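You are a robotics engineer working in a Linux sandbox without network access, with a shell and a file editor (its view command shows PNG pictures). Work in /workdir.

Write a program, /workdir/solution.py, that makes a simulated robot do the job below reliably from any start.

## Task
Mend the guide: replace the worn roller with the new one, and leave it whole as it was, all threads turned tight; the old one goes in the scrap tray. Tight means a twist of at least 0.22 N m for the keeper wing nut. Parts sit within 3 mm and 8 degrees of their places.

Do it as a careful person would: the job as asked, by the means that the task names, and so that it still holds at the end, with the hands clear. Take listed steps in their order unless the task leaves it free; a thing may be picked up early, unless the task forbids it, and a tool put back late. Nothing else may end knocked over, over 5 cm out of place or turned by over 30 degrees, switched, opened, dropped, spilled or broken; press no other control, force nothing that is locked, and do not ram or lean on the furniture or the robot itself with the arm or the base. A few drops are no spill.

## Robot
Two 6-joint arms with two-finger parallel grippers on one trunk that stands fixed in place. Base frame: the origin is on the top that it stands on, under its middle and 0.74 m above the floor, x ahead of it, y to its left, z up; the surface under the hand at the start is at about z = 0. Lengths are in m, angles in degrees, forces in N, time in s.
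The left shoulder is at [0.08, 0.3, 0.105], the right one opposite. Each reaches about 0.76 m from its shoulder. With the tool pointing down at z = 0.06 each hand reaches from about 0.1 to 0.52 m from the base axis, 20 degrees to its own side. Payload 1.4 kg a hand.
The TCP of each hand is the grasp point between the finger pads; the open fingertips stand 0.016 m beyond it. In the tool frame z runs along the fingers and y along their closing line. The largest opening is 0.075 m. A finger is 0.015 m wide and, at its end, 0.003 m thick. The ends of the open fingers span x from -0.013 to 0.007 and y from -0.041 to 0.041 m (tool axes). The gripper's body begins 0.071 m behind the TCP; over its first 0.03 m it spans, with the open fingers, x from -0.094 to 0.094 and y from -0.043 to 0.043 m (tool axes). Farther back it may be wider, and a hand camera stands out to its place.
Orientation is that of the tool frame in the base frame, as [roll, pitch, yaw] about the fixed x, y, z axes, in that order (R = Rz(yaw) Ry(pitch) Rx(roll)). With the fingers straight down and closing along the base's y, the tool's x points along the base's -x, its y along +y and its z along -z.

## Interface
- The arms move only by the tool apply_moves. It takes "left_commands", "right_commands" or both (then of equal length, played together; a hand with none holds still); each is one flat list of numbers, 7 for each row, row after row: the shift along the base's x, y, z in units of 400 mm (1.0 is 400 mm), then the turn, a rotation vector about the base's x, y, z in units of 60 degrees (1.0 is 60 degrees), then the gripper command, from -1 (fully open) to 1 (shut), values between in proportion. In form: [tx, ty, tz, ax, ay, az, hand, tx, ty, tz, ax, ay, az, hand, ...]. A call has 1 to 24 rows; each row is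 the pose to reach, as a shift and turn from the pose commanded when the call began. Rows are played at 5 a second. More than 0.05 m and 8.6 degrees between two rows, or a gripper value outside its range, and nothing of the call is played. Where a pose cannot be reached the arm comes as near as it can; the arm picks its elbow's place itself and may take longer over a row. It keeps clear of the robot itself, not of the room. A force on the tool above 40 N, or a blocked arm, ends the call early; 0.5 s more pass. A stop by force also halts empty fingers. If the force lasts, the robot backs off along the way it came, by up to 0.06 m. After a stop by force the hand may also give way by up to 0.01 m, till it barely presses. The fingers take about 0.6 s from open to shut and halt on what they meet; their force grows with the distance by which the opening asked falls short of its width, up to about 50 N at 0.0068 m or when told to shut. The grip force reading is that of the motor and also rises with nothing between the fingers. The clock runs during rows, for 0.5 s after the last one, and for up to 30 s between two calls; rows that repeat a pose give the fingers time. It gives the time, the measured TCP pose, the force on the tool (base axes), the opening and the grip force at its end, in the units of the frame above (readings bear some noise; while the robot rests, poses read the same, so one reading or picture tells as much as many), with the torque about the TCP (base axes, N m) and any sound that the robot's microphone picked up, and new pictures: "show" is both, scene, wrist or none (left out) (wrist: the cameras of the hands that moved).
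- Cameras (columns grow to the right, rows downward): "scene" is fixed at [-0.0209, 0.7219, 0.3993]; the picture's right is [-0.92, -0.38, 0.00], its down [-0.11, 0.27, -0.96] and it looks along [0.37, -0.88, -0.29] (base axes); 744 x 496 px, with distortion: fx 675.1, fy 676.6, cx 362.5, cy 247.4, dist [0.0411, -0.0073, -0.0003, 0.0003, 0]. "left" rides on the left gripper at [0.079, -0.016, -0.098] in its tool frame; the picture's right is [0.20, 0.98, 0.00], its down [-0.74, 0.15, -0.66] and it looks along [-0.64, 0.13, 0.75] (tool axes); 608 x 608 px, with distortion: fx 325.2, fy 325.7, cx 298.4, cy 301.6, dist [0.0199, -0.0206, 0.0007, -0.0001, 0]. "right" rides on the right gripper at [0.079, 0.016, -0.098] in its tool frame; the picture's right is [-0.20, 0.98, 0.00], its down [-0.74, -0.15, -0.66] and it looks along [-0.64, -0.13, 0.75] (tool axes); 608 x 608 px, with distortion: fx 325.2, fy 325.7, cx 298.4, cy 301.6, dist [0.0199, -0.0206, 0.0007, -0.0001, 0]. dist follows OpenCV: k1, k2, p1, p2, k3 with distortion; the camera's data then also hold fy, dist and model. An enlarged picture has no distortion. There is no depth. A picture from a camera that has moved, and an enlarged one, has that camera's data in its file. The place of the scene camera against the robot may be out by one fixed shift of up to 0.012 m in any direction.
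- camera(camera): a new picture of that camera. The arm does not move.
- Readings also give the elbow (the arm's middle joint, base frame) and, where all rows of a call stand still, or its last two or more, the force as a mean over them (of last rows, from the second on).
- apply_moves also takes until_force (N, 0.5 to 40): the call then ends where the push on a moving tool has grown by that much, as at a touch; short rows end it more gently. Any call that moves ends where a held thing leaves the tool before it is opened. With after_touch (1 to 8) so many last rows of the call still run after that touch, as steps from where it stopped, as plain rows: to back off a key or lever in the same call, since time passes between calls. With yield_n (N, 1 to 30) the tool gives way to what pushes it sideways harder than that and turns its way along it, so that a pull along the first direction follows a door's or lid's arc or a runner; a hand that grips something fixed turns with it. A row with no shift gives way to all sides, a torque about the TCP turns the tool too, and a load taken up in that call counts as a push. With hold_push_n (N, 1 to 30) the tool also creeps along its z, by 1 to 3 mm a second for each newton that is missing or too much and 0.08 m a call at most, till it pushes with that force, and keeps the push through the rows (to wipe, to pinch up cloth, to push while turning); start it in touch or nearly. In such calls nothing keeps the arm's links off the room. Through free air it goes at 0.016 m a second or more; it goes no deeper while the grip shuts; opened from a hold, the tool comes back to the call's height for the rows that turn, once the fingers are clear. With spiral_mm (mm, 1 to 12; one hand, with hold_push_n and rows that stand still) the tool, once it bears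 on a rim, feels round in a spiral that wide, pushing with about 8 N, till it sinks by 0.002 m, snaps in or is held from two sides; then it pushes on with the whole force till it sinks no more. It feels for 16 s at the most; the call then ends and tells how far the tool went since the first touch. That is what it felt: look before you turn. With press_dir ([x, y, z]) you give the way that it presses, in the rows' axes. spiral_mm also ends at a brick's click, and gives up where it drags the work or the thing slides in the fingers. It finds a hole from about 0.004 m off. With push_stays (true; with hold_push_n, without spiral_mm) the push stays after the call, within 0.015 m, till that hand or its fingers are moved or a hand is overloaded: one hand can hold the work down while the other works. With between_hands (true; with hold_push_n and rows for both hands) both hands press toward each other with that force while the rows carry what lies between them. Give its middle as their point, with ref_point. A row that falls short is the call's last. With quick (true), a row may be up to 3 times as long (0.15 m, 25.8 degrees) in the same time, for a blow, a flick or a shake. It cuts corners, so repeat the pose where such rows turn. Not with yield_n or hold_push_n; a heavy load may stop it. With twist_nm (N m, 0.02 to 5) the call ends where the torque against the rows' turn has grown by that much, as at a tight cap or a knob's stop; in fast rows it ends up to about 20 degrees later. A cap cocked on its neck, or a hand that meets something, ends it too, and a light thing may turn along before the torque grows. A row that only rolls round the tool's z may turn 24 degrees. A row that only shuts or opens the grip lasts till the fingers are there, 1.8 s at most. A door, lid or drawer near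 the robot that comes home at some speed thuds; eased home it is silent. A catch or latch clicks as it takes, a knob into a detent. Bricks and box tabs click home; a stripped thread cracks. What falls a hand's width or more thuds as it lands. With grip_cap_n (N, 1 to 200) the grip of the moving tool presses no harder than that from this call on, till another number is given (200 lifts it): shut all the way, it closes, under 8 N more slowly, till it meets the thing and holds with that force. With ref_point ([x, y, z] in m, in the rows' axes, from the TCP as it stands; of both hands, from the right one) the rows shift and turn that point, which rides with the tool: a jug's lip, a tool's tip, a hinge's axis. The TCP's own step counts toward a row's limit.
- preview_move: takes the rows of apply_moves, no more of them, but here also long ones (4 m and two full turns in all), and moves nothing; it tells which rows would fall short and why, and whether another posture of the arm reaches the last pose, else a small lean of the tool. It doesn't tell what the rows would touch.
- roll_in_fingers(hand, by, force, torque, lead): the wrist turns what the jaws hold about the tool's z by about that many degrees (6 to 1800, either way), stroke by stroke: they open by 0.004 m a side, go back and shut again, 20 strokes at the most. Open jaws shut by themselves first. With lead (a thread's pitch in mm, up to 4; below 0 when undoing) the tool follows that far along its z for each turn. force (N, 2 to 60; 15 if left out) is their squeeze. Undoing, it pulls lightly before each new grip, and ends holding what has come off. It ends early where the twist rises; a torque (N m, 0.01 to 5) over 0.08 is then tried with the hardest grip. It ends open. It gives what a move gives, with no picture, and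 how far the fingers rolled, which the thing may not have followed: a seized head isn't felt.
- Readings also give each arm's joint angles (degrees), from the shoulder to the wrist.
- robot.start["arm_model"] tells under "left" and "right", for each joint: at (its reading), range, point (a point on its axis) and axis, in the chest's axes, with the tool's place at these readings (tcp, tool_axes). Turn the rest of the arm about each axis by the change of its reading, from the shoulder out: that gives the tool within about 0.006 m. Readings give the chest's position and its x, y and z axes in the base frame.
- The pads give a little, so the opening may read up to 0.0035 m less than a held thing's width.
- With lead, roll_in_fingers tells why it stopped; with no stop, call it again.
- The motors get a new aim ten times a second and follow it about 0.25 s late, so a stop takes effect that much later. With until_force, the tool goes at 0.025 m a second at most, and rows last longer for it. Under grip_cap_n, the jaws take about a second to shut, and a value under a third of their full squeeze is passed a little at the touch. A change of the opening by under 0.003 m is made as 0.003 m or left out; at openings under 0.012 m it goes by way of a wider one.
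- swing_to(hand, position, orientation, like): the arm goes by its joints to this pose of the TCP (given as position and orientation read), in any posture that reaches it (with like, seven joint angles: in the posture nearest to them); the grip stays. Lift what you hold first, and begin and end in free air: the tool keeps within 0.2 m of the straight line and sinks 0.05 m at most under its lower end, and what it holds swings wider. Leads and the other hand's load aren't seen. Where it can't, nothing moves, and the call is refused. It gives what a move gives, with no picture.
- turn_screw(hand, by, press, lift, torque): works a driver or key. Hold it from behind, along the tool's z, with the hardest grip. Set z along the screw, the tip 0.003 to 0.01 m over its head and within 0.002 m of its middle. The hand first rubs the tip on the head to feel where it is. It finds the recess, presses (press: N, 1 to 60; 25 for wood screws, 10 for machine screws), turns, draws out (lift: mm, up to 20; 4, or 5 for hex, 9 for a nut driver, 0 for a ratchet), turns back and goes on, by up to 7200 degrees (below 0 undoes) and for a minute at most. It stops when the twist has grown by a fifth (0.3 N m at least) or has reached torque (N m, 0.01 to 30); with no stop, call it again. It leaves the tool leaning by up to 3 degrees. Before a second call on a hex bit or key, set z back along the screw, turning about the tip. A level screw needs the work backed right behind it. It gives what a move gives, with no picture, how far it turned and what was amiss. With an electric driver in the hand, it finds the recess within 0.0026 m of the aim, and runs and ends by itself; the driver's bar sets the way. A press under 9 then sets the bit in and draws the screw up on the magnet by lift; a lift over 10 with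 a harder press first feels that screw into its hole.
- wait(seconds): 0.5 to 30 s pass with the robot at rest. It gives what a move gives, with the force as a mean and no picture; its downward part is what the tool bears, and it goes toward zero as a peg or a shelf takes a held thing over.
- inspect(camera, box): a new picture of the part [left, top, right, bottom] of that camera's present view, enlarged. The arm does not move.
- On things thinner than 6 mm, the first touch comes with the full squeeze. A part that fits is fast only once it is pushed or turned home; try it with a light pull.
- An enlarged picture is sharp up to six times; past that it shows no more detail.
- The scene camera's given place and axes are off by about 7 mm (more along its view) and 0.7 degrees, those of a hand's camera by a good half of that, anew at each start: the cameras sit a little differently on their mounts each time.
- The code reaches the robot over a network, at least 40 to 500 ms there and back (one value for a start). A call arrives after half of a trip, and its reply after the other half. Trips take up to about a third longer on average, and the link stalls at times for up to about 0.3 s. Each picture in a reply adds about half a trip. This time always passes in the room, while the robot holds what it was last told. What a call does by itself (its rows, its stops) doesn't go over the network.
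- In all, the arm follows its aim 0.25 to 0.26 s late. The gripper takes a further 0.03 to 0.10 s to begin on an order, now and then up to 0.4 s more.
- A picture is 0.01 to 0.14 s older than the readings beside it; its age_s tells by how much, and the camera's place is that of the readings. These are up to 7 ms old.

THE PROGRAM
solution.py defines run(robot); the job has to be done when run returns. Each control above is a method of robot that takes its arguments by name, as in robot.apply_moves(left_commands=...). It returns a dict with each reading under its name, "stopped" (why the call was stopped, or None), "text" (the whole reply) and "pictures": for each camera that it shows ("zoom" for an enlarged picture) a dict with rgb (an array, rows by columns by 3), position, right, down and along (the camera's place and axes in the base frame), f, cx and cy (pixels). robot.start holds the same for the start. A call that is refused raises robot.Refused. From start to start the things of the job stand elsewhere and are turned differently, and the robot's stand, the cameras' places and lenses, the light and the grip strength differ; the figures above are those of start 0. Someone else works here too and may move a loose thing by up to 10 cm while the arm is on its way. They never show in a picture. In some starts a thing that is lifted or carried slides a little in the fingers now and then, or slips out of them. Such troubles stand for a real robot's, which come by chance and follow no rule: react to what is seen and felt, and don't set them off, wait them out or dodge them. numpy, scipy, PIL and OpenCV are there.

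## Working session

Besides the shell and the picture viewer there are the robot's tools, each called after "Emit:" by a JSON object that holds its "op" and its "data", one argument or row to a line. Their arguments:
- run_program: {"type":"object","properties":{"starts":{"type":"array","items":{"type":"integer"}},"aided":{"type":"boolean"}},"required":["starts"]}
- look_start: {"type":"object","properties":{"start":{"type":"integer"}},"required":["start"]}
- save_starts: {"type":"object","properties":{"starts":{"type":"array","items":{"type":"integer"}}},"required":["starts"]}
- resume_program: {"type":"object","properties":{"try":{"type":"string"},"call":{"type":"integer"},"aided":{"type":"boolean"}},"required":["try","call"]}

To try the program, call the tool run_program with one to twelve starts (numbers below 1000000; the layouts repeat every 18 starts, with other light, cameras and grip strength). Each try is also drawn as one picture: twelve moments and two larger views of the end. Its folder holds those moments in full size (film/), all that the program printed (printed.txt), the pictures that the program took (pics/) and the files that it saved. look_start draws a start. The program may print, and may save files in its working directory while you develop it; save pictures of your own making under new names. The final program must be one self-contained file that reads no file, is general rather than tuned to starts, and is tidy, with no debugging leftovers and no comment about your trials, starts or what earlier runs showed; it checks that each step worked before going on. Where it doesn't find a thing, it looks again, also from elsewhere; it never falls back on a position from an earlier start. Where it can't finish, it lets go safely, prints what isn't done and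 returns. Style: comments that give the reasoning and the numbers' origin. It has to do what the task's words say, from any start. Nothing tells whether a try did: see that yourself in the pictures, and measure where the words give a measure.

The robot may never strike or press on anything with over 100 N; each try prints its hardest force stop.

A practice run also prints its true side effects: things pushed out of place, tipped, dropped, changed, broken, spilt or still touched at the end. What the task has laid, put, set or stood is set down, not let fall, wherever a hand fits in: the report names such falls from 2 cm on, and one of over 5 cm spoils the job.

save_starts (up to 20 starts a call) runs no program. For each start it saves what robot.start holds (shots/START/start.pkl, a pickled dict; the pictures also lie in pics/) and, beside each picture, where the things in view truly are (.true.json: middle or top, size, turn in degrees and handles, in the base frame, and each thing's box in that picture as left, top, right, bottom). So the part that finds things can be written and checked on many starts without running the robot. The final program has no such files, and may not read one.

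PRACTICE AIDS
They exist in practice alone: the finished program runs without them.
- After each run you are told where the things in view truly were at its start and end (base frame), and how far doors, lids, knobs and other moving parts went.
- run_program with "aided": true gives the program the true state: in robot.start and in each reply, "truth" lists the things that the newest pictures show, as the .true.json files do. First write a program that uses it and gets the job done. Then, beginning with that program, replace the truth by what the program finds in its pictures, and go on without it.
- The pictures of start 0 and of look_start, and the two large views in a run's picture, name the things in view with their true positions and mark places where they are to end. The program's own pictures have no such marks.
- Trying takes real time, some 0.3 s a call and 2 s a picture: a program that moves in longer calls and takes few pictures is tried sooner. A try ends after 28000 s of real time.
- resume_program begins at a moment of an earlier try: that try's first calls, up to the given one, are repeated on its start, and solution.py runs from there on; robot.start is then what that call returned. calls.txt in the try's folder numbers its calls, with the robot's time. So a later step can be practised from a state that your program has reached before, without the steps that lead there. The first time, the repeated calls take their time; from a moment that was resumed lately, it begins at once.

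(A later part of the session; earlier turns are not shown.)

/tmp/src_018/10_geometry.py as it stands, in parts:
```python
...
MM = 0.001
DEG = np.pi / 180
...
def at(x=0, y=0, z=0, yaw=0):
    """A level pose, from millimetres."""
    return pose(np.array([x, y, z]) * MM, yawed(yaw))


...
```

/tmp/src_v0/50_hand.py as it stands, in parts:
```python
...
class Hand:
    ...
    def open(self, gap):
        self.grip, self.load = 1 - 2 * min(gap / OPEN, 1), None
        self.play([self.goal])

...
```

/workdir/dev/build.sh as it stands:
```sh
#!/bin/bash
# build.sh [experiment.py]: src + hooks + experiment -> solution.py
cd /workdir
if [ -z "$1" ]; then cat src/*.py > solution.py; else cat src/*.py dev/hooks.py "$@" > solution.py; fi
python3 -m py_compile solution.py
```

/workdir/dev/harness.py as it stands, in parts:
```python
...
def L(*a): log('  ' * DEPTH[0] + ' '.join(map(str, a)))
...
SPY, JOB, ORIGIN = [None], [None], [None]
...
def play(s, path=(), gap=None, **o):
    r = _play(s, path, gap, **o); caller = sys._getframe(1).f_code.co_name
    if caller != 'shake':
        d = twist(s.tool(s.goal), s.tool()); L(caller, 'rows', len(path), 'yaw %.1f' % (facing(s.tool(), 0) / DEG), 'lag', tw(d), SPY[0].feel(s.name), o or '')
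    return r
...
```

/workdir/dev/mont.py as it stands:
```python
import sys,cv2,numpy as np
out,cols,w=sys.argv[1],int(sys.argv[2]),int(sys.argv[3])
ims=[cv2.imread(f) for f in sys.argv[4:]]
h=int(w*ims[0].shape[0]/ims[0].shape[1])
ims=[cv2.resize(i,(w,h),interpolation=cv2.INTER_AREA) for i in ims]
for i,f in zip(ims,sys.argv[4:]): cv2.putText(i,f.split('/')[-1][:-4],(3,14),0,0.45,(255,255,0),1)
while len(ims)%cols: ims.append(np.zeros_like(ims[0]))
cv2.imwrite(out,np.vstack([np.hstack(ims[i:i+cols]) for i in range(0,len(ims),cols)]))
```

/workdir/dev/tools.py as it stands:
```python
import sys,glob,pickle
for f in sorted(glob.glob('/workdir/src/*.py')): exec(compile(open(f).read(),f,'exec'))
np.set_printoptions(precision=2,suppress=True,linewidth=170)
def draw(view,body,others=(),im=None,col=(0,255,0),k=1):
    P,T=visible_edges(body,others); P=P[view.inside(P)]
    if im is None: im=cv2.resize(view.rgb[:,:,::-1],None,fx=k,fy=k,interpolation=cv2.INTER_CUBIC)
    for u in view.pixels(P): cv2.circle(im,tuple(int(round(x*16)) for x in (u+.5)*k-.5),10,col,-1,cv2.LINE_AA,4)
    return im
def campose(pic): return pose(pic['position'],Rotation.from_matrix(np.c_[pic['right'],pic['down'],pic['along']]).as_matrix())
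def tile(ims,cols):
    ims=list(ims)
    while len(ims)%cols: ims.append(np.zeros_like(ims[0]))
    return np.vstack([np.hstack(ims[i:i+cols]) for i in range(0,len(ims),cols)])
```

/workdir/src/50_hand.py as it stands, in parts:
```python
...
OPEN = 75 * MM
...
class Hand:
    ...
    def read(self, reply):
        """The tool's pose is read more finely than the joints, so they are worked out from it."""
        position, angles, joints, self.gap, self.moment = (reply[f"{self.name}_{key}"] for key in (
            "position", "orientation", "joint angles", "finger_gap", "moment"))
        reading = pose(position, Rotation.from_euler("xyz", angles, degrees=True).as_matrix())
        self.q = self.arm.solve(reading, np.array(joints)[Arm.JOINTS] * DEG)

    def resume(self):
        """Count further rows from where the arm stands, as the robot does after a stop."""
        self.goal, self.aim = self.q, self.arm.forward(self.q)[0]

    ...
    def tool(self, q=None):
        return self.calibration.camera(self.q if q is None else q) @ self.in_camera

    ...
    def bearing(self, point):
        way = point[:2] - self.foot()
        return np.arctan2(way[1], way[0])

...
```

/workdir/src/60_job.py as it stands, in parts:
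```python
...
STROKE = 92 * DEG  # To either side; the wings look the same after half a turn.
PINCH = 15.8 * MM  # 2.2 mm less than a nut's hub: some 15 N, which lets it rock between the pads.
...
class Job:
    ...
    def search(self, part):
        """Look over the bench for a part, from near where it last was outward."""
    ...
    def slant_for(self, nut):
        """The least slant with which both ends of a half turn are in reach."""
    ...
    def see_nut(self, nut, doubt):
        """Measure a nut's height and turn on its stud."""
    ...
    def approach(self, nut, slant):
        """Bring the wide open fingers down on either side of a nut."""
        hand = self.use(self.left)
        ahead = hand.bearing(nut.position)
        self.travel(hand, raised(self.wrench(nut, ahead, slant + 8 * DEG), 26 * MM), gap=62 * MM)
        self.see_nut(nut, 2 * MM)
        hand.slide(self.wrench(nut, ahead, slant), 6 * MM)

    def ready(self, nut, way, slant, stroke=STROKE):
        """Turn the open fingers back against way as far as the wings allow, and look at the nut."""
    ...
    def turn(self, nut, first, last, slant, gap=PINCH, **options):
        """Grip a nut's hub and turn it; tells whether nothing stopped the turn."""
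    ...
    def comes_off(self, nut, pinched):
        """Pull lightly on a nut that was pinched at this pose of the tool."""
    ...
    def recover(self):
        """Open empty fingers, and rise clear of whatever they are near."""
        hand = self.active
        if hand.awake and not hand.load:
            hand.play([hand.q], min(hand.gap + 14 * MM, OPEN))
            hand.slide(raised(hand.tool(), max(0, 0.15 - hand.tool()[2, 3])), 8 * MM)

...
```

```bash
cd /workdir; grep -v "so far" runs/018_start18/log.txt | awk '/#1290 /,/=== 14/' | cut -c1-200 | tail -48; ls runs/018_start35/pics | sed -n '300,304p'; ls runs/018_start35/pics | wc -l
```

```text
  turn rows 1 yaw -47.2 lag [-0.3 -1.2 -0.1 | -0.2 0.4 2.2] #1290 t 3045 F [-1.3, -1.9, -0.7] M [0.2, -0.1, 0.07] gap 17.5 gf 50 
  turn rows 1 yaw -55.6 lag [-0.5 -1.0 -0.1 | -0.3 0.4 1.9] #1291 t 3046 F [-1.6, -0.4, -0.6] M [0.19, -0.08, 0.07] gap 17.5 gf 50 
  turn rows 1 yaw -63.9 lag [-0.7 -1.4 -0.2 | -0.5 0.4 1.5] #1292 t 3047 F [-0.1, -1.2, 1.0] M [0.11, -0.04, 0.01] gap 17.5 gf 50 
  turn rows 1 yaw -71.0 lag [-0.7 -0.9 -0.4 | -0.6 0.3 2.4] #1293 t 3048 F [-1.5, -0.8, 1.3] M [0.1, -0.08, 0.04] gap 17.5 gf 50 
  turn rows 1 yaw -79.0 lag [-1.2 -1.0 -0.4 | -0.7 0.3 2.4] #1294 t 3049 F [-1.3, -0.1, 2.5] M [0.14, -0.03, 0.07] gap 17.5 gf 50 
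  turn rows 1 yaw -87.0 lag [-1.8 -1.4 -0.3 | -0.9 0.4 2.4] #1295 t 3050 F [-1.6, 0.5, -0.1] M [0.09, 0.05, 0.07] gap 17.5 gf 50 
  turn rows 1 yaw -95.3 lag [-2.0 -0.7 -0.3 | -1.3 0.4 2.1] #1296 t 3051 F [-2.2, 1.3, 0.3] M [0.08, 0.15, 0.06] gap 17.5 gf 50 
  turn rows 1 yaw -103.2 lag [-2.2 -0.5 -0.3 | -1.2 0.5 2.2] #1297 t 3052 F [-2.2, 0.5, 0.5] M [0.1, 0.14, 0.07] gap 17.5 gf 50 
  turn rows 1 yaw -111.2 lag [-2.1 -0.3 -0.4 | -1.0 0.7 2.1] #1298 t 3053 F [-2.6, 1.0, -0.3] M [0.03, 0.01, 0.06] gap 17.5 gf 50 
  turn rows 1 yaw -119.0 lag [-2.4 0.1 -0.5 | -1.2 0.7 2.3] #1299 t 3054 F [-1.5, 0.4, -0.1] M [0.17, 0.23, 0.04] gap 17.5 gf 50 
  turn rows 1 yaw -127.2 lag [-2.4 0.2 -0.2 | -0.9 0.9 2.2] #1300 t 3055 F [-2.3, 0.5, 0.4] M [0.05, 0.06, 0.02] gap 17.5 gf 50 
  turn rows 1 yaw -135.1 lag [-2.3 0.6 -0.2 | -1.0 1.0 2.3] #1301 t 3056 F [-2.9, 1.8, -0.3] M [-0.19, -0.15, 0.06] gap 17.5 gf 50 
-> False
settle tip [0.3 -43.8 105.6] miss [0.3 0.2 0.6 | 0.0 0.0 0.1] #1302 t 3062 F [-0.4, 0.4, 0.4] M [0.01, 0.0, 0.04] gap 62.1 gf 0 sag [ 0.1 -0.  -0.2  0.1 -0.2  1.1]
fit guide #1304 0.62 v0.2 moved [0.4 0.3 0.6 | 0.1 -0.3 0.3]
fit nut #1304 0.82 v1.0 moved [0.3 0.0 -0.4 | -0.2 0.9 1.1] (0.3 -44.0 100.1 yaw -134.0 tilt 1.0) true mid [-0.8 -43.9 111.0] yaw -133 tilt 0 err [1.2 -0.0 0.1]
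TIGHTEN #1304 t3062 wing nut -2.57 0
  turn rows 1 yaw 39.2 lag [0.3 -0.8 0.8 | 0.1 0.2 2.1] #1305 t 3065 F [0.7, -1.3, -0.3] M [-0.15, -0.15, 0.03] gap 17.5 gf 50 
  turn rows 1 yaw 31.6 lag [-0.1 -0.9 0.5 | 0.2 0.4 2.2] #1306 t 3066 F [-0.2, -1.4, -0.8] M [-0.18, -0.16, 0.06] gap 17.5 gf 50 
  turn rows 1 yaw 23.7 lag [-0.1 -0.8 0.6 | 0.2 0.3 1.9] #1307 t 3067 F [1.5, -2.9, 3.2] M [0.22, 0.05, 0.05] gap 17.5 gf 50 
  turn rows 1 yaw 15.9 lag [-0.1 -0.6 0.6 | 0.1 0.4 1.8] #1308 t 3068 F [1.0, -2.8, 3.9] M [0.23, 0.09, 0.06] gap 17.5 gf 50 
  turn rows 1 yaw 8.4 lag [-0.3 -0.6 0.6 | 0.0 0.5 2.0] #1309 t 3069 F [0.9, -2.0, 3.4] M [0.16, -0.03, 0.07] gap 17.5 gf 50 
  turn rows 1 yaw 0.7 lag [-0.4 -0.9 0.9 | 0.0 0.5 2.0] #1310 t 3070 F [1.3, -3.2, 2.6] M [0.16, -0.1, 0.03] gap 17.5 gf 50 
  turn rows 1 yaw -6.8 lag [-1.1 -1.2 0.6 | 0.0 0.6 2.2] #1311 t 3071 F [0.3, -1.5, 2.4] M [0.09, -0.08, 0.06] gap 17.5 gf 50 
  turn rows 1 yaw -14.7 lag [-1.3 -0.8 0.6 | -0.1 0.5 2.0] #1312 t 3072 F [0.2, -2.2, 1.4] M [0.09, -0.1, 0.07] gap 17.5 gf 50 
  turn rows 1 yaw -22.3 lag [-1.4 -0.7 0.5 | -0.2 0.5 2.0] #1313 t 3073 F [0.7, -2.7, 0.8] M [0.07, -0.09, 0.03] gap 17.5 gf 50 
  turn rows 1 yaw -29.8 lag [-1.5 -1.0 0.5 | -0.2 0.5 2.3] #1314 t 3074 F [0.1, -1.8, 0.3] M [0.03, -0.12, 0.07] gap 17.5 gf 50 
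  turn rows 1 yaw -37.5 lag [-1.4 -0.9 0.5 | -0.1 0.5 2.3] #1315 t 3075 F [0.4, -2.1, -0.6] M [0.11, -0.04, 0.11] gap 17.5 gf 50 
  turn rows 1 yaw -45.3 lag [-1.4 -0.6 0.6 | -0.2 0.6 2.2] #1316 t 3076 F [1.4, -2.0, 0.9] M [0.17, -0.02, 0.08] gap 16.3 gf 50 
  turn rows 1 yaw -52.8 lag [-1.9 -0.9 0.5 | -0.3 0.5 2.3] #1317 t 3077 F [-0.7, -0.5, -0.2] M [0.11, 0.01, 0.07] gap 16.3 gf 50 
  turn rows 1 yaw -60.4 lag [-1.6 -0.3 0.3 | -0.4 0.5 2.4] #1318 t 3078 F [-1.8, 0.1, 0.0] M [0.11, -0.12, 0.12] gap 16.3 gf 50 
  turn rows 1 yaw -67.8 lag [-1.4 0.1 0.3 | -0.6 0.6 2.7] #1319 t 3079 F [-1.0, -0.1, 1.5] M [0.07, -0.1, 0.15] gap 16.3 gf 50 
  turn rows 1 yaw -74.9 lag [-1.8 -0.1 0.3 | -0.8 0.7 3.2] #1320 t 3080 F [-1.5, 0.7, 0.4] M [0.06, -0.08, 0.27] gap 16.3 gf 50 
  turn rows 1 yaw -81.9 lag [-2.0 -0.1 0.2 | -0.9 0.7 4.0] #1321 t 3081 F [-2.8, 1.4, -0.2] M [-0.02, -0.05, 0.45] gap 16.3 gf 50 
  turn rows 1 yaw -88.6 lag [-2.2 0.1 0.1 | -1.2 0.7 4.9] #1322 t 3082 F [-1.9, -0.5, 0.6] M [0.17, -0.05, 0.55] gap 16.6 gf 50 
  turn rows 1 yaw -95.9 lag [-2.2 0.4 0.0 | -1.2 0.8 5.3] #1323 t 3083 F [-1.2, -0.4, -0.5] M [0.2, 0.47, 0.74] gap 16.6 gf 50 
-> True
LET_GO #1323 t3083 left 0.027 0.04
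  let_go rows 1 yaw -96.4 lag [0.5 0.3 0.2 | -0.2 0.0 -0.5] #1324 t 3084 F [0.9, -0.4, -0.8] M [-0.01, -0.05, 0.0] gap 16.6 gf 50 
  slide tip [-1.8 -44.7 133.6] miss [0.0 -1.0 1.8 | -0.6 0.1 0.2] #1325 t 3086 F [-1.0, 0.8, -0.1] M [-0.01, 0.01, 0.01] gap 39.8 gf 0
fit guide #1327 0.61 v0.2 moved [0.3 1.5 1.0 | -0.1 -0.1 0.2]
fit nut #1327 0.85 v1.0 moved [-0.0 -0.1 -0.1 | 0.2 -0.1 26.3] (-0.0 -44.1 99.9 yaw -69.6 tilt 0.2) true mid [0.0 -44.0 111.0] yaw 111 tilt 0 err [-0.0 -0.1 -0.1]
play_steps rows 1 yaw -96.0 lag [-0.1 -0.8 1.8 | -0.6 0.1 0.2] #1328 t 3088 F [0.0, -0.1, -0.5] M [0.03, 0.02, 0.01] gap 39.8 gf 0 
=== 14 screw on and tighten a wing nut #1328 t3088 real 7474
550_left.png
551_zoom.json
551_zoom.png
559_left.json
559_left.png
366
```

```bash
cd /workdir; cat dev/replay.py | head -40; python3 dev/mont.py /tmp/m.png 3 500 runs/018_start35/o311_* runs/018_start35/o319_guide* runs/018_start35/o319_roller_129.jpg
```

```text
exec(open('/workdir/dev/tools.py').read())
import json, os
from PIL import Image
class Run:
    def __init__(s, name):
        s.dir = '/workdir/runs/' + name
        calls = [l.split() for l in open(s.dir + '/calls.txt')]
        ns = [int(c[0]) for c in calls if c[-1] in ('camera', 'inspect')]
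        files = [f for f in sorted(glob.glob(s.dir + '/pics/*.png'), key=lambda f: int(os.path.basename(f).split('_')[0])) if not os.path.basename(f).startswith('000')]
        s.files = dict(zip(ns, files)); s.rec = pickle.load(open(s.dir + '/record.pkl', 'rb'))
    def view(s, n):
        f = s.files[n]; d = json.load(open(f[:-3] + 'json')); d['rgb'] = np.array(Image.open(f).convert('RGB')); return View(d)
def handshape(r): return placed(r['in_camera'], fingers(r['gap']) + [(PALM, np.eye(4))])
def true_things(r):
    t = r['truth']['things'] if isinstance(r['truth'], dict) else r['truth']
    return [x for x in t if 'centre' in x]
```

View /tmp/m.png

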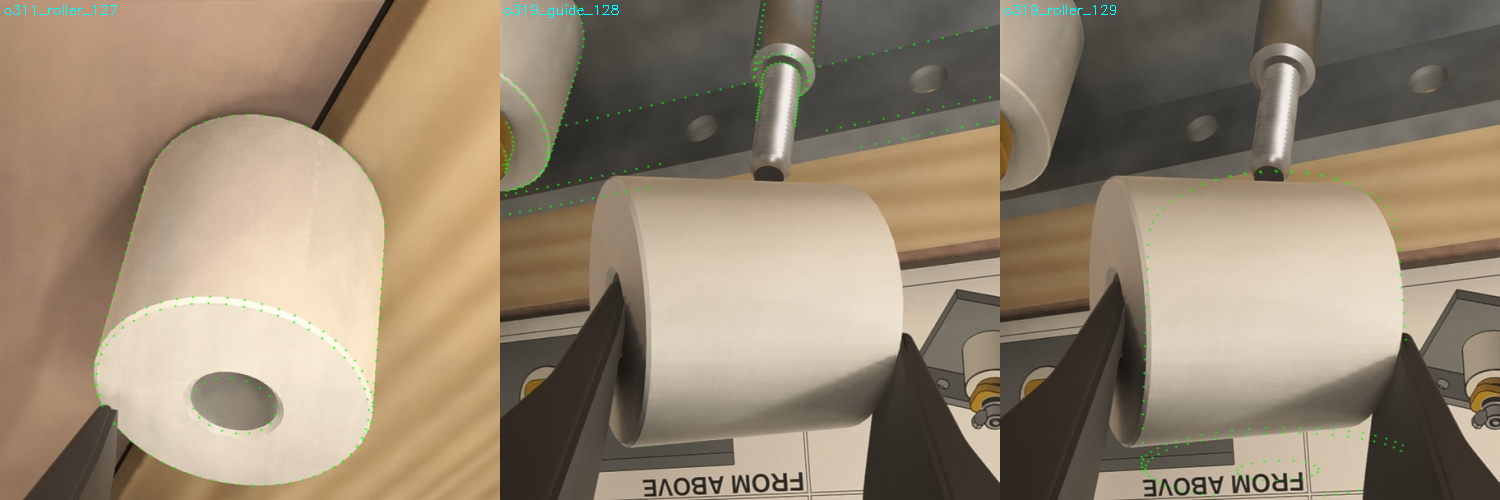

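```bash
cd /workdir
echo /workdir/runs/018_start18/ck02.pkl > dev/resume.txt
cat > dev/p5.py <<'E'
def plan(job):
    def test():
        h, nut = job.left, job.nuts[1]
        h.read(SPY[0].moved); h.resume(); h.grip = 1 - 2 * PINCH / OPEN
        nut.pose = at(0, -44, 107.6, 54 * DEG)
        job.recover()
        slant = job.slant_for(nut); ahead = h.bearing(nut.position)
        job.approach(nut, slant)
        def creep(way, n):
            yaw = job.ready(nut, way, slant, 60 * DEG)
            for k in range(n):
                job.turn(nut, yaw + way * 6 * k * DEG, yaw + way * 6 * (k + 1) * DEG, slant)
                if abs(h.moment[2]) > 0.35: break
            h.play([h.q], 62 * MM); job.see_nut(nut, 1 * MM)
        L('--- slow undo'); creep(1, 12)
        L('--- pull only')
        job.ready(nut, 1, slant, 60 * DEG); T = h.tool(); h.play(gap=PINCH)
        if job.comes_off(nut, T): return
        L('--- slow screw in'); creep(-1, 12)
        L('--- slow undo'); creep(1, 20)
        job.ready(nut, 1, slant, 60 * DEG); T = h.tool(); h.play(gap=PINCH); job.comes_off(nut, T)
    return [None, None, ('test', test)]
E
dev/build.sh dev/harness.py dev/p5.py
```

```text
(no output)
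```

Emit:
{"op": "resume_program", "data": {
  "try": "018_start18",
  "call": 161,
  "aided": true
}}

```text
start 18: the program ran to its end; ended at 520 s after 69 calls; force stops 0; side effects: none; picture: runs/019_start18/film.png
truly, at the start (base frame, m): bronze washer middle [0.34, 0.119, 0.078], turned -90.0 degrees; bronze washer middle [0.34, 0.031, 0.078], turned -90.0 degrees; new roller middle [0.253, -0.154, 0.032], turned -54.0 degrees; new roller middle [0.34, 0.031, 0.052], turned -90.0 degrees; keeper plate middle [0.34, 0.075, 0.088], turned -90.0 degrees; spacer collar middle [0.34, 0.119, 0.096], turned -90.0 degrees; spacer collar middle [0.34, 0.031, 0.096], turned -90.0 degrees; keeper wing nut middle [0.34, 0.119, 0.111], turned -90.0 degrees; keeper wing nut middle [0.34, 0.031, 0.111], turned -90.0 degrees; worn roller middle [0.34, 0.119, 0.052], turned -90.0 degrees; guide scrap top [0.4, -0.16, 0.014], turned -90.0 degrees; scrap tray middle [0.4, -0.16, 0.024], turned -90.0 degrees; guide bracket middle [0.345, 0.075, 0.062], turned -90.0 degrees; gate guide kitting board middle [0.325, 0.075, 0.008], turned -90.0 degrees; guide leaflet middle [0.59, 0.075, 0.133], turned -90.0 degrees; green work t-shirt middle [0.293, 0.642, 0.044], its own corners (two of the hem, then the upper outer ends) [[0.387, 0.65, 0.003], [0.283, 0.624, 0.002], [0.374, 0.771, 0.012], [0.362, 0.583, 0.001]], the middle of its top edge [0.183, 0.674, 0.005], 12% lying open
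truly, at the end (base frame, m): bronze washer middle [0.34, 0.119, 0.078], turned -90.0 degrees; bronze washer middle [0.34, 0.031, 0.078], turned -90.0 degrees; new roller middle [0.253, -0.154, 0.032], turned -54.0 degrees; new roller middle [0.34, 0.031, 0.052], turned -90.0 degrees; keeper plate middle [0.34, 0.075, 0.088], turned -90.0 degrees; spacer collar middle [0.34, 0.119, 0.096], turned -90.0 degrees; spacer collar middle [0.34, 0.031, 0.096], turned -90.0 degrees; keeper wing nut middle [0.325, 0.271, 0.021], turned -7.0 degrees; keeper wing nut middle [0.302, -0.064, 0.021], turned 34.0 degrees; worn roller middle [0.34, 0.119, 0.052], turned -90.0 degrees; guide scrap top [0.4, -0.16, 0.014], turned -90.0 degrees; scrap tray middle [0.4, -0.16, 0.024], turned -90.0 degrees; guide bracket middle [0.345, 0.075, 0.062], turned -90.0 degrees; gate guide kitting board middle [0.325, 0.075, 0.008], turned -90.0 degrees; guide leaflet middle [0.59, 0.075, 0.133], turned -90.0 degrees; green work t-shirt middle [0.293, 0.642, 0.044], its own corners (two of the hem, then the upper outer ends) [[0.387, 0.65, 0.003], [0.283, 0.624, 0.002], [0.374, 0.771, 0.012], [0.362, 0.583, 0.001]], the middle of its top edge [0.183, 0.674, 0.005], 12% lying open
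Noticed that a wing nut is not on its stud.
Noticed that a wing nut is not on its stud.
Noticed that a wing nut is not on its stud.
Noticed that a wing nut is not on its stud.
Noticed that a wing nut is not on its stud.
Noticed that a wing nut is not on its stud.
Not done 2 test
```

```bash
cd /workdir; grep -v "so far" runs/019_start18/log.txt | cut -c1-200 | head -75
```

```text
=== 2 test #93 t394 real 864
RECOVER #93 t394
  recover rows 1 yaw 47.4 lag [-0.1 0.7 0.2 | 0.1 0.1 0.2] #94 t 395 F [-0.1, -0.1, 0.2] M [-0.01, -0.01, 0.03] gap 29.1 gf 0 
  slide tip [-0.3 -47.2 130.1] miss [2.0 -1.6 -4.2 | -1.4 -1.2 -0.4] #95 t 397 F [1.6, -1.4, 1.0] M [0.0, 0.01, 0.04] gap 29.1 gf 0
APPROACH #95 t397 wing nut 0
  settle tip [1.3 -44.5 135.0] miss [1.0 -0.1 -3.1 | 0.5 0.1 0.1] #97 t 404 F [0.6, -1.7, -0.4] M [0.03, -0.03, -0.01] gap 62.1 gf 0 sag [-0.1 -0.1  0.2 -0.5 -0.1 -0.2]
  settle tip [-0.8 -43.2 136.2] miss [-1.2 1.2 -2.0 | 0.0 0.0 -0.1] #98 t 408 F [-1.0, -0.1, -0.6] M [0.02, 0.02, -0.03] gap 62.1 gf 0 sag [-0.1 -0.2  0.2 -0.5 -0.1 -0.3]
  settle tip [1.1 -44.6 137.3] miss [0.8 -0.3 -0.8 | -0.1 -0.1 -0.1] #99 t 411 F [0.8, -1.2, 1.8] M [0.05, 0.01, 0.02] gap 62.1 gf 0 sag [-0.1 -0.2  0.1 -0.4 -0.1 -0.2]
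  fit guide #101 0.76 v0.1 moved [-1.3 -0.6 0.2 | -0.2 0.3 0.3]
  fit nut #101 0.84 v1.0 moved [-0.3 0.2 0.3 | -0.0 -0.0 -0.5] (-0.3 -43.8 107.9 yaw 53.5 tilt 0.0) true mid [0.0 -44.0 118.0] yaw 54 tilt 0 err [-0.3 0.2 0.9]
  slide tip [0.8 -44.4 112.6] miss [0.8 -0.4 0.2 | -0.4 -0.4 -0.4] #102 t 415 F [0.0, 1.1, -0.4] M [-0.01, 0.0, -0.01] gap 62.1 gf 0
--- slow undo
settle tip [-0.6 -44.1 111.6] miss [-0.6 -0.1 -0.7 | -0.1 0.1 -0.2] #103 t 420 F [0.7, -0.9, 1.0] M [0.03, 0.04, -0.01] gap 62.1 gf 0 sag [-0.1 -0.2  0.  -0.3 -0.1 -0.2]
fit guide #105 0.71 v0.2 moved [-2.1 -0.3 0.4 | 0.0 -0.8 -0.1]
fit nut #105 0.83 v1.0 moved [-0.0 -0.2 -0.2 | -0.1 0.7 0.1] (-0.0 -44.2 107.7 yaw 53.7 tilt 0.7) true mid [0.0 -44.0 118.0] yaw 54 tilt 0 err [0.1 -0.2 0.7]
turn rows 1 yaw 58.4 lag [0.6 0.1 -0.8 | 0.2 0.8 -1.2] #106 t 423 F [2.8, -1.2, 1.5] M [0.01, -0.02, -0.1] gap 18.0 gf 13 
turn rows 1 yaw 63.6 lag [0.5 0.5 -0.8 | 0.3 0.6 -1.8] #107 t 424 F [1.1, -1.4, 3.0] M [0.03, 0.04, -0.02] gap 17.8 gf 12 
turn rows 1 yaw 66.3 lag [1.2 1.5 -1.0 | 1.2 -0.2 -1.4] #108 t 425 F [1.4, -1.3, 2.0] M [0.04, -0.02, -0.03] gap 17.7 gf 11 
turn rows 1 yaw 67.8 lag [1.2 1.7 -1.0 | 1.4 -0.4 -1.1] #109 t 426 F [0.6, -1.5, 0.5] M [0.07, 0.0, -0.02] gap 17.5 gf 11 
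turn rows 1 yaw 69.3 lag [1.4 1.9 -0.9 | 1.0 -0.3 -0.8] #110 t 427 F [1.7, -1.1, 2.5] M [0.08, -0.02, 0.0] gap 17.5 gf 11 
turn rows 1 yaw 70.5 lag [1.4 2.0 -0.9 | 1.2 -0.6 -0.8] #111 t 428 F [1.8, -0.4, 0.6] M [0.01, -0.05, 0.0] gap 17.5 gf 10 
turn rows 1 yaw 71.7 lag [1.4 2.0 -0.6 | 1.1 -0.7 -0.8] #112 t 429 F [0.7, -0.6, -1.5] M [0.02, 0.0, -0.03] gap 17.3 gf 9 
turn rows 1 yaw 73.0 lag [2.3 2.3 1.2 | 0.8 -0.9 -0.6] #113 t 430 F [0.2, -1.0, 0.7] M [0.01, -0.01, -0.01] gap 17.1 gf 8 
turn rows 1 yaw 74.1 lag [2.5 2.4 3.3 | 0.7 -1.1 -0.7] #114 t 431 F [0.2, -0.8, 0.6] M [0.0, -0.04, 0.0] gap 17.1 gf 8 
turn rows 1 yaw 75.2 lag [2.9 2.7 3.7 | 0.8 -1.4 -0.7] #115 t 432 F [0.4, -0.2, 0.5] M [0.03, 0.01, -0.02] gap 17.1 gf 9 
turn rows 1 yaw 74.9 lag [-0.6 2.8 5.5 | -0.2 -0.6 -0.4] #116 t 433 F [-1.5, 1.9, -2.2] M [0.01, 0.02, -0.02] gap 17.1 gf 9 
turn rows 1 yaw 75.2 lag [-0.2 0.5 4.4 | 0.3 -1.3 -0.8] #117 t 434 F [-0.5, 0.9, -0.9] M [0.03, -0.04, -0.04] gap 17.1 gf 8 
creep rows 1 yaw 75.1 lag [-0.5 -0.9 1.1 | -0.5 0.2 -0.0] #118 t 435 F [-2.2, 0.6, -0.7] M [-0.02, 0.01, -0.01] gap 62.4 gf 0 
fit guide #120 0.80 v0.2 moved [-0.6 -1.4 1.2 | -0.2 0.4 -0.1]
fit nut #120 0.39 v0.1 moved [0.8 -0.4 -1.4 | 0.9 0.6 19.8] (0.8 -44.4 105.6 yaw 95.0 tilt 1.1) true mid [-38.0 -139.0 21.0] yaw 34 tilt 0 err [39.0 94.4 95.6]
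fit nut #120 0.41 v0.3 moved [0.1 -1.4 -2.3 | 1.3 1.3 3.9] (0.1 -45.4 104.7 yaw 139.1 tilt 1.8) true mid [-38.0 -139.0 21.0] yaw 34 tilt 0 err [38.3 93.4 94.7]
fit nut #120 0.42 v0.2 moved [-0.4 -0.6 -0.4 | -0.2 0.7 -67.4] (-0.4 -44.6 106.6 yaw -52.2 tilt 0.7) true mid [-38.0 -139.0 21.0] yaw 34 tilt 0 err [37.7 94.4 96.6]
PRINT Noticed that a wing nut is not on its stud.
RECOVER #120 t435
  recover rows 1 yaw 75.0 lag [0.2 -0.7 0.2 | -0.1 0.0 -0.0] #121 t 438 F [-1.3, 0.1, -1.0] M [-0.01, 0.0, 0.02] gap 75.0 gf 0 
  slide tip [41.3 -75.3 130.9] miss [1.1 0.3 -3.7 | -1.1 -1.3 0.2] #122 t 440 F [1.7, -1.4, 1.0] M [0.0, -0.03, 0.0] gap 75.0 gf 0
RECOVER #122 t440
  recover rows 1 yaw 75.3 lag [0.5 -0.1 0.1 | -0.0 -0.1 0.0] #123 t 441 F [1.2, -1.5, 0.3] M [0.03, 0.01, -0.01] gap 75.0 gf 0 
  slide tip [40.5 -74.7 140.2] miss [-1.3 0.7 5.4 | -1.0 -0.8 -0.0] #124 t 443 F [-0.9, 0.6, -2.1] M [-0.01, 0.01, -0.02] gap 75.0 gf 0
APPROACH #124 t443 wing nut 0
  settle tip [2.7 -47.3 142.4] miss [2.3 -3.0 4.3 | -0.0 0.6 -0.4] #126 t 451 F [1.5, -0.3, 0.2] M [-0.01, 0.0, -0.05] gap 61.9 gf 0 sag [-0.1 -0.2 -0.  -0.3 -0.1 -0.2]
  settle tip [0.9 -45.4 140.9] miss [0.5 -1.1 2.8 | -0.1 0.6 -0.2] #127 t 454 F [0.5, -0.9, -0.1] M [0.0, 0.04, -0.01] gap 61.9 gf 0 sag [-0.1 -0.5  0.6 -0.7  0.  -0.1]
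  settle tip [1.1 -45.2 142.2] miss [0.7 -0.8 4.1 | -0.3 0.3 -0.2] #128 t 457 F [0.3, 0.1, -0.5] M [-0.03, -0.05, 0.01] gap 61.9 gf 0 sag [-0.  -0.6  0.9 -0.9  0.1 -0.1]
  settle tip [-0.2 -45.1 141.1] miss [-0.6 -0.8 3.0 | -0.1 0.3 -0.2] #129 t 460 F [-0.4, 0.0, -0.9] M [0.03, 0.0, -0.01] gap 61.9 gf 0 sag [ 0.  -0.7  1.3 -1.2  0.3 -0. ]
  fit guide #131 0.75 v0.1 moved [-0.2 -0.7 0.8 | -0.1 0.1 0.2]
  fit nut #131 0.14 v1.0 moved [-0.5 -0.1 -2.8 | 0.8 0.5 -55.2] (-0.5 -44.1 104.8 yaw -1.2 tilt 0.9) true mid [-38.0 -139.0 21.0] yaw 34 tilt 0 err [37.5 94.7 94.8]
  fit nut #131 0.16 v1.0 moved [-0.5 -0.6 -1.5 | -1.7 0.7 29.4] (-0.5 -44.6 106.1 yaw 143.4 tilt 1.8) true mid [-38.0 -139.0 21.0] yaw 34 tilt 0 err [37.5 94.7 96.1]
  fit nut #131 0.14 v1.0 moved [-0.3 -0.5 -1.5 | -0.8 -1.0 -30.0] (-0.3 -44.5 106.1 yaw -36.0 tilt 1.3) true mid [-38.0 -139.0 21.0] yaw 34 tilt 0 err [37.5 94.7 96.1]
PRINT Noticed that a wing nut is not on its stud.
RECOVER #131 t460
  recover rows 1 yaw -44.5 lag [1.1 -0.4 0.2 | -0.1 0.0 0.1] #132 t 464 F [-1.7, 0.8, -2.0] M [-0.02, -0.03, 0.02] gap 75.0 gf 0 
  slide tip [-0.7 -44.2 142.6] miss [-0.6 0.9 1.7 | -0.1 0.2 -0.2] #133 t 465 F [0.0, 0.6, -0.3] M [0.01, -0.02, 0.01] gap 75.0 gf 0
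RECOVER #133 t465
  recover rows 1 yaw -44.6 lag [-0.1 0.3 -2.0 | 0.1 0.1 0.0] #134 t 466 F [2.6, -1.4, 1.2] M [0.01, 0.01, -0.01] gap 75.0 gf 0 
  slide tip [-0.5 -42.7 140.2] miss [0.3 1.2 -0.4 | -0.4 -0.8 -0.0] #135 t 468 F [-1.4, 1.6, -1.3] M [-0.03, -0.02, 0.0] gap 75.0 gf 0
APPROACH #135 t468 wing nut 0
  settle tip [0.7 -43.6 136.7] miss [0.4 0.8 -1.5 | -0.3 -0.7 -0.0] #136 t 472 F [-0.4, 0.3, -0.4] M [-0.03, -0.03, 0.01] gap 61.9 gf 0 sag [ 0.  -0.8  1.5 -1.4  0.3 -0. ]
  fit guide #138 0.78 v0.1 moved [0.3 0.1 0.1 | 0.0 0.1 0.1]
  fit nut #138 0.12 v1.0 moved [-0.6 0.3 -3.7 | 0.9 -0.8 -25.1] (-0.6 -43.7 103.9 yaw 28.9 tilt 1.2) true mid [-38.0 -139.0 21.0] yaw 34 tilt 0 err [37.2 95.1 93.9]
  fit nut #138 0.15 v1.0 moved [-0.5 -0.3 -1.8 | -0.1 0.1 34.8] (-0.5 -44.3 105.8 yaw 148.8 tilt 0.2) true mid [-38.0 -139.0 21.0] yaw 34 tilt 0 err [37.5 94.8 95.8]
  fit nut #138 0.20 v1.0 moved [0.1 1.6 -7.0 | -0.2 -1.8 -4.1] (0.1 -42.4 100.6 yaw -10.1 tilt 1.8) true mid [-38.0 -139.0 21.0] yaw 34 tilt 0 err [37.7 96.7 90.6]
PRINT Noticed that a wing nut is not on its stud.
RECOVER #138 t472
  recover rows 1 yaw -44.1 lag [0.7 -0.5 0.3 | -0.1 -0.1 0.0] #139 t 475 F [1.8, -1.7, 0.9] M [0.01, 0.02, -0.01] gap 75.0 gf 0 
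  slide tip [-0.2 -43.6 134.6] miss [-0.9 0.4 -2.6 | -0.1 -0.3 -0.1] #140 t 477 F [-0.5, 0.3, 0.3] M [-0.02, 0.0, -0.01] gap 75.0 gf 0
RECOVER #140 t477
  recover rows 1 yaw -44.1 lag [0.5 0.3 0.1 | 0.1 -0.1 0.1] #141 t 478 F [1.1, -0.7, 1.3] M [0.01, 0.05, -0.01] gap 75.0 gf 0 
  slide tip [1.9 -42.2 136.1] miss [1.6 1.1 1.4 | -0.4 -0.9 0.1] #142 t 480 F [-0.6, 0.1, -0.6] M [-0.01, 0.05, 0.01] gap 75.0 gf 0
APPROACH #142 t480 wing nut 0
  settle tip [3.7 -43.5 138.5] miss [3.4 0.8 0.4 | -0.4 -0.8 0.2] #143 t 484 F [-0.2, 1.1, -0.5] M [0.04, -0.01, 0.0] gap 61.9 gf 0 sag [ 0.  -0.6  1.2 -1.1  0.3  0. ]
  settle tip [1.3 -44.1 139.6] miss [0.9 0.3 1.5 | -0.2 -0.6 0.0] #144 t 487 F [-0.3, -1.6, 0.9] M [0.04, 0.01, 0.0] gap 61.9 gf 0 sag [ 0.1 -0.5  1.  -0.9  0.2  0. ]
  fit guide #146 0.77 v0.1 moved [-0.1 -0.2 -0.0 | 0.1 0.4 0.1]
  fit nut #146 0.17 v1.0 moved [-0.5 -0.3 -4.0 | -0.1 0.3 -54.0] (-0.5 -44.3 103.6 yaw -0.0 tilt 0.3) true mid [-38.0 -139.0 21.0] yaw 34 tilt 0 err [37.5 94.7 93.6]
  fit nut #146 0.14 v1.0 moved [-0.7 -0.1 -1.3 | 0.7 -0.0 27.1] (-0.7 -44.1 106.3 yaw 141.1 tilt 0.7) true mid [-38.0 -139.0 21.0] yaw 34 tilt 0 err [37.3 94.8 96.2]
  fit nut #146 0.17 v1.0 moved [-0.6 -0.5 -4.1 | 0.3 -1.4 3.8] (-0.6 -44.5 103.5 yaw -2.2 tilt 1.5) true mid [-38.0 -139.0 21.0] yaw 34 tilt 0 err [37.1 94.4 93.5]
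```

```bash
cd /workdir
sed -i 's/job.ready(nut, way, slant, 60 \* DEG)/job.ready(nut, way, slant)/; s/job.ready(nut, 1, slant, 60 \* DEG)/job.ready(nut, 1, slant)/g' dev/p5.py
python3 - <<'E'
s=open('/workdir/dev/p5.py').read()
s=s.replace("""        def creep(way, n):
            yaw = job.ready(nut, way, slant)
            for k in range(n):
""","""        def creep(way, n):
            yaw = job.ready(nut, way, slant)
            for k in range(n):
                if way * (yaw + way * 6 * (k + 1) * DEG - ahead) > STROKE: break
""").replace("    return [None, None, ('test', test)]","""    def once():
        try: test()
        except Trouble as t: L('TROUBLE', t)
    return [None, None, ('test', once)]""")
open('/workdir/dev/p5.py','w').write(s)
E
cat dev/p5.py; dev/build.sh dev/harness.py dev/p5.py
```

```text
def plan(job):
    def test():
        h, nut = job.left, job.nuts[1]
        h.read(SPY[0].moved); h.resume(); h.grip = 1 - 2 * PINCH / OPEN
        nut.pose = at(0, -44, 107.6, 54 * DEG)
        job.recover()
        slant = job.slant_for(nut); ahead = h.bearing(nut.position)
        job.approach(nut, slant)
        def creep(way, n):
            yaw = job.ready(nut, way, slant)
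            for k in range(n):
                if way * (yaw + way * 6 * (k + 1) * DEG - ahead) > STROKE: break
                job.turn(nut, yaw + way * 6 * k * DEG, yaw + way * 6 * (k + 1) * DEG, slant)
                if abs(h.moment[2]) > 0.35: break
            h.play([h.q], 62 * MM); job.see_nut(nut, 1 * MM)
        L('--- slow undo'); creep(1, 12)
        L('--- pull only')
        job.ready(nut, 1, slant); T = h.tool(); h.play(gap=PINCH)
        if job.comes_off(nut, T): return
        L('--- slow screw in'); creep(-1, 12)
        L('--- slow undo'); creep(1, 20)
        job.ready(nut, 1, slant); T = h.tool(); h.play(gap=PINCH); job.comes_off(nut, T)
    def once():
        try: test()
        except Trouble as t: L('TROUBLE', t)
    return [None, None, ('test', once)]
```

Emit:
{"op": "resume_program", "data": {
  "try": "018_start18",
  "call": 166,
  "aided": true
}}

```text
start 18: the program ran to its end; ended at 445 s after 24 calls; force stops 0; side effects: guide nut1 is still touched; picture: runs/020_start18/film.png
truly, at the start (base frame, m): bronze washer middle [0.34, 0.119, 0.078], turned -90.0 degrees; bronze washer middle [0.34, 0.031, 0.078], turned -90.0 degrees; new roller middle [0.253, -0.154, 0.032], turned -54.0 degrees; new roller middle [0.34, 0.031, 0.052], turned -90.0 degrees; keeper plate middle [0.34, 0.075, 0.088], turned -90.0 degrees; spacer collar middle [0.34, 0.119, 0.096], turned -90.0 degrees; spacer collar middle [0.34, 0.031, 0.096], turned -90.0 degrees; keeper wing nut middle [0.34, 0.119, 0.111], turned -90.0 degrees; keeper wing nut middle [0.34, 0.031, 0.111], turned -90.0 degrees; worn roller middle [0.34, 0.119, 0.052], turned -90.0 degrees; guide scrap top [0.4, -0.16, 0.014], turned -90.0 degrees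; scrap tray middle [0.4, -0.16, 0.024], turned -90.0 degrees; guide bracket middle [0.345, 0.075, 0.062], turned -90.0 degrees; gate guide kitting board middle [0.325, 0.075, 0.008], turned -90.0 degrees; guide leaflet middle [0.59, 0.075, 0.133], turned -90.0 degrees; green work t-shirt middle [0.293, 0.642, 0.044], its own corners (two of the hem, then the upper outer ends) [[0.387, 0.65, 0.003], [0.283, 0.624, 0.002], [0.374, 0.771, 0.012], [0.362, 0.583, 0.001]], the middle of its top edge [0.183, 0.674, 0.005], 12% lying open
truly, at the end (base frame, m): bronze washer middle [0.34, 0.119, 0.078], turned -89.0 degrees; bronze washer middle [0.34, 0.031, 0.078], turned -89.0 degrees; new roller middle [0.253, -0.154, 0.032], turned -54.0 degrees; new roller middle [0.34, 0.031, 0.052], turned -89.0 degrees; keeper plate middle [0.34, 0.075, 0.088], turned -89.0 degrees; spacer collar middle [0.339, 0.119, 0.096], turned -89.0 degrees; spacer collar middle [0.34, 0.031, 0.096], turned -89.0 degrees; keeper wing nut middle [0.342, 0.031, 0.125], turned 55.0 degrees; worn roller middle [0.339, 0.119, 0.052], turned -89.0 degrees; guide scrap top [0.4, -0.16, 0.014], turned -90.0 degrees; guide bracket middle [0.345, 0.075, 0.062], turned -89.0 degrees; gate guide kitting board middle [0.325, 0.075, 0.008], turned -90.0 degrees; scrap tray middle [0.4, -0.16, 0.024], turned -90.0 degrees; guide leaflet middle [0.59, 0.075, 0.133], turned -90.0 degrees
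```

```bash
cd /workdir; grep -v "so far" runs/020_start18/log.txt | grep -v "settle\|fit guide" | cut -c1-170 | head -80
```

```text
=== 2 test #93 t405 real 34
RECOVER #93 t405
  recover rows 1 yaw 18.7 lag [4.5 -5.6 1.1 | -1.5 -1.1 1.2] #94 t 406 F [-0.2, -0.9, -0.8] M [-0.01, -0.03, 0.05] gap 29.0 gf 0 
  slide tip [19.1 -55.1 133.6] miss [-0.5 0.5 -0.8 | -0.2 -0.3 -0.3] #95 t 409 F [0.4, 0.0, 0.2] M [-0.01, 0.01, 0.03] gap 29.1 gf 0
APPROACH #95 t409 wing nut 0
  fit nut #99 0.84 v1.0 moved [-0.1 0.1 0.3 | 0.1 0.0 0.4] (-0.1 -43.9 107.9 yaw 54.4 tilt 0.1) true mid [-0.8 -43.9 118.0] yaw 55 tilt 0 err [0.7 -0.0 0.9]
  slide tip [0.8 -44.0 114.2] miss [0.8 -0.0 1.7 | -0.6 -0.6 -0.3] #100 t 419 F [0.5, 0.3, -0.6] M [-0.01, 0.03, 0.0] gap 62.1 gf 0
--- slow undo
fit nut #103 0.81 v1.0 moved [0.3 0.1 -0.3 | -0.2 0.1 0.2] (0.3 -43.9 107.6 yaw 54.6 tilt 0.2) true mid [-0.8 -43.9 118.0] yaw 55 tilt 0 err [1.1 0.0 0.6]
turn rows 1 yaw -121.2 lag [0.1 -1.1 -1.1 | -0.1 0.4 -1.8] #104 t 426 F [1.6, -1.3, 1.3] M [0.01, 0.01, -0.09] gap 18.0 gf 13 
turn rows 1 yaw -115.2 lag [0.4 -1.2 -1.1 | -0.1 0.6 -1.8] #105 t 427 F [2.0, -1.8, 2.4] M [0.01, 0.04, -0.07] gap 17.8 gf 12 
turn rows 1 yaw -109.2 lag [0.4 -1.1 -1.2 | -0.1 0.7 -1.8] #106 t 428 F [1.4, -1.1, 0.9] M [0.04, 0.0, -0.04] gap 17.5 gf 11 
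turn rows 1 yaw -103.3 lag [0.7 -1.2 -1.3 | -0.2 0.5 -1.9] #107 t 429 F [1.6, -1.6, 0.1] M [-0.03, -0.03, -0.07] gap 17.1 gf 8 
turn rows 1 yaw -99.0 lag [0.6 -0.6 -1.1 | -0.1 0.5 -3.5] #108 t 430 F [2.4, -1.1, 1.6] M [-0.1, -0.12, -0.4] gap 18.0 gf 12 
creep rows 1 yaw -98.0 lag [0.6 -1.0 -0.2 | -0.2 -0.1 0.9] #109 t 431 F [1.1, 0.2, -0.5] M [0.0, 0.02, 0.04] gap 61.6 gf 0 
fit nut #111 0.76 v1.0 moved [0.2 0.3 0.0 | -0.2 0.1 -26.2] (0.2 -43.7 107.7 yaw -125.2 tilt 0.2) true mid [-0.8 -43.9 118.0] yaw 55 tilt 0 err [1.0 0.3 0.7]
--- pull only
fit nut #115 0.80 v1.0 moved [0.3 0.1 -0.1 | -0.2 0.1 -0.3] (0.3 -43.9 107.7 yaw -125.4 tilt 0.2) true mid [-0.8 -43.9 118.0] yaw 55 tilt 0 err [1.1 0.0 0.7]
test rows 0 yaw -125.4 lag [0.3 -0.8 -1.2 | -0.2 -0.1 -0.1] #116 t 442 F [-0.1, -1.3, 0.1] M [0.04, 0.02, 0.01] gap 18.0 gf 15 
COMES_OFF #116 t442 wing nut (0.9 -42.0 126.8 yaw 54.6 tilt 168.1)
  comes_off tip [2.3 -43.7 117.8] miss [2.2 -0.2 -1.7 | -0.2 0.0 -0.2] #117 t 444 F [0.1, -1.1, -0.5] M [0.03, 0.02, 0.03] gap 17.8 gf 14
-> True
=== end #117 t444 real 121
```

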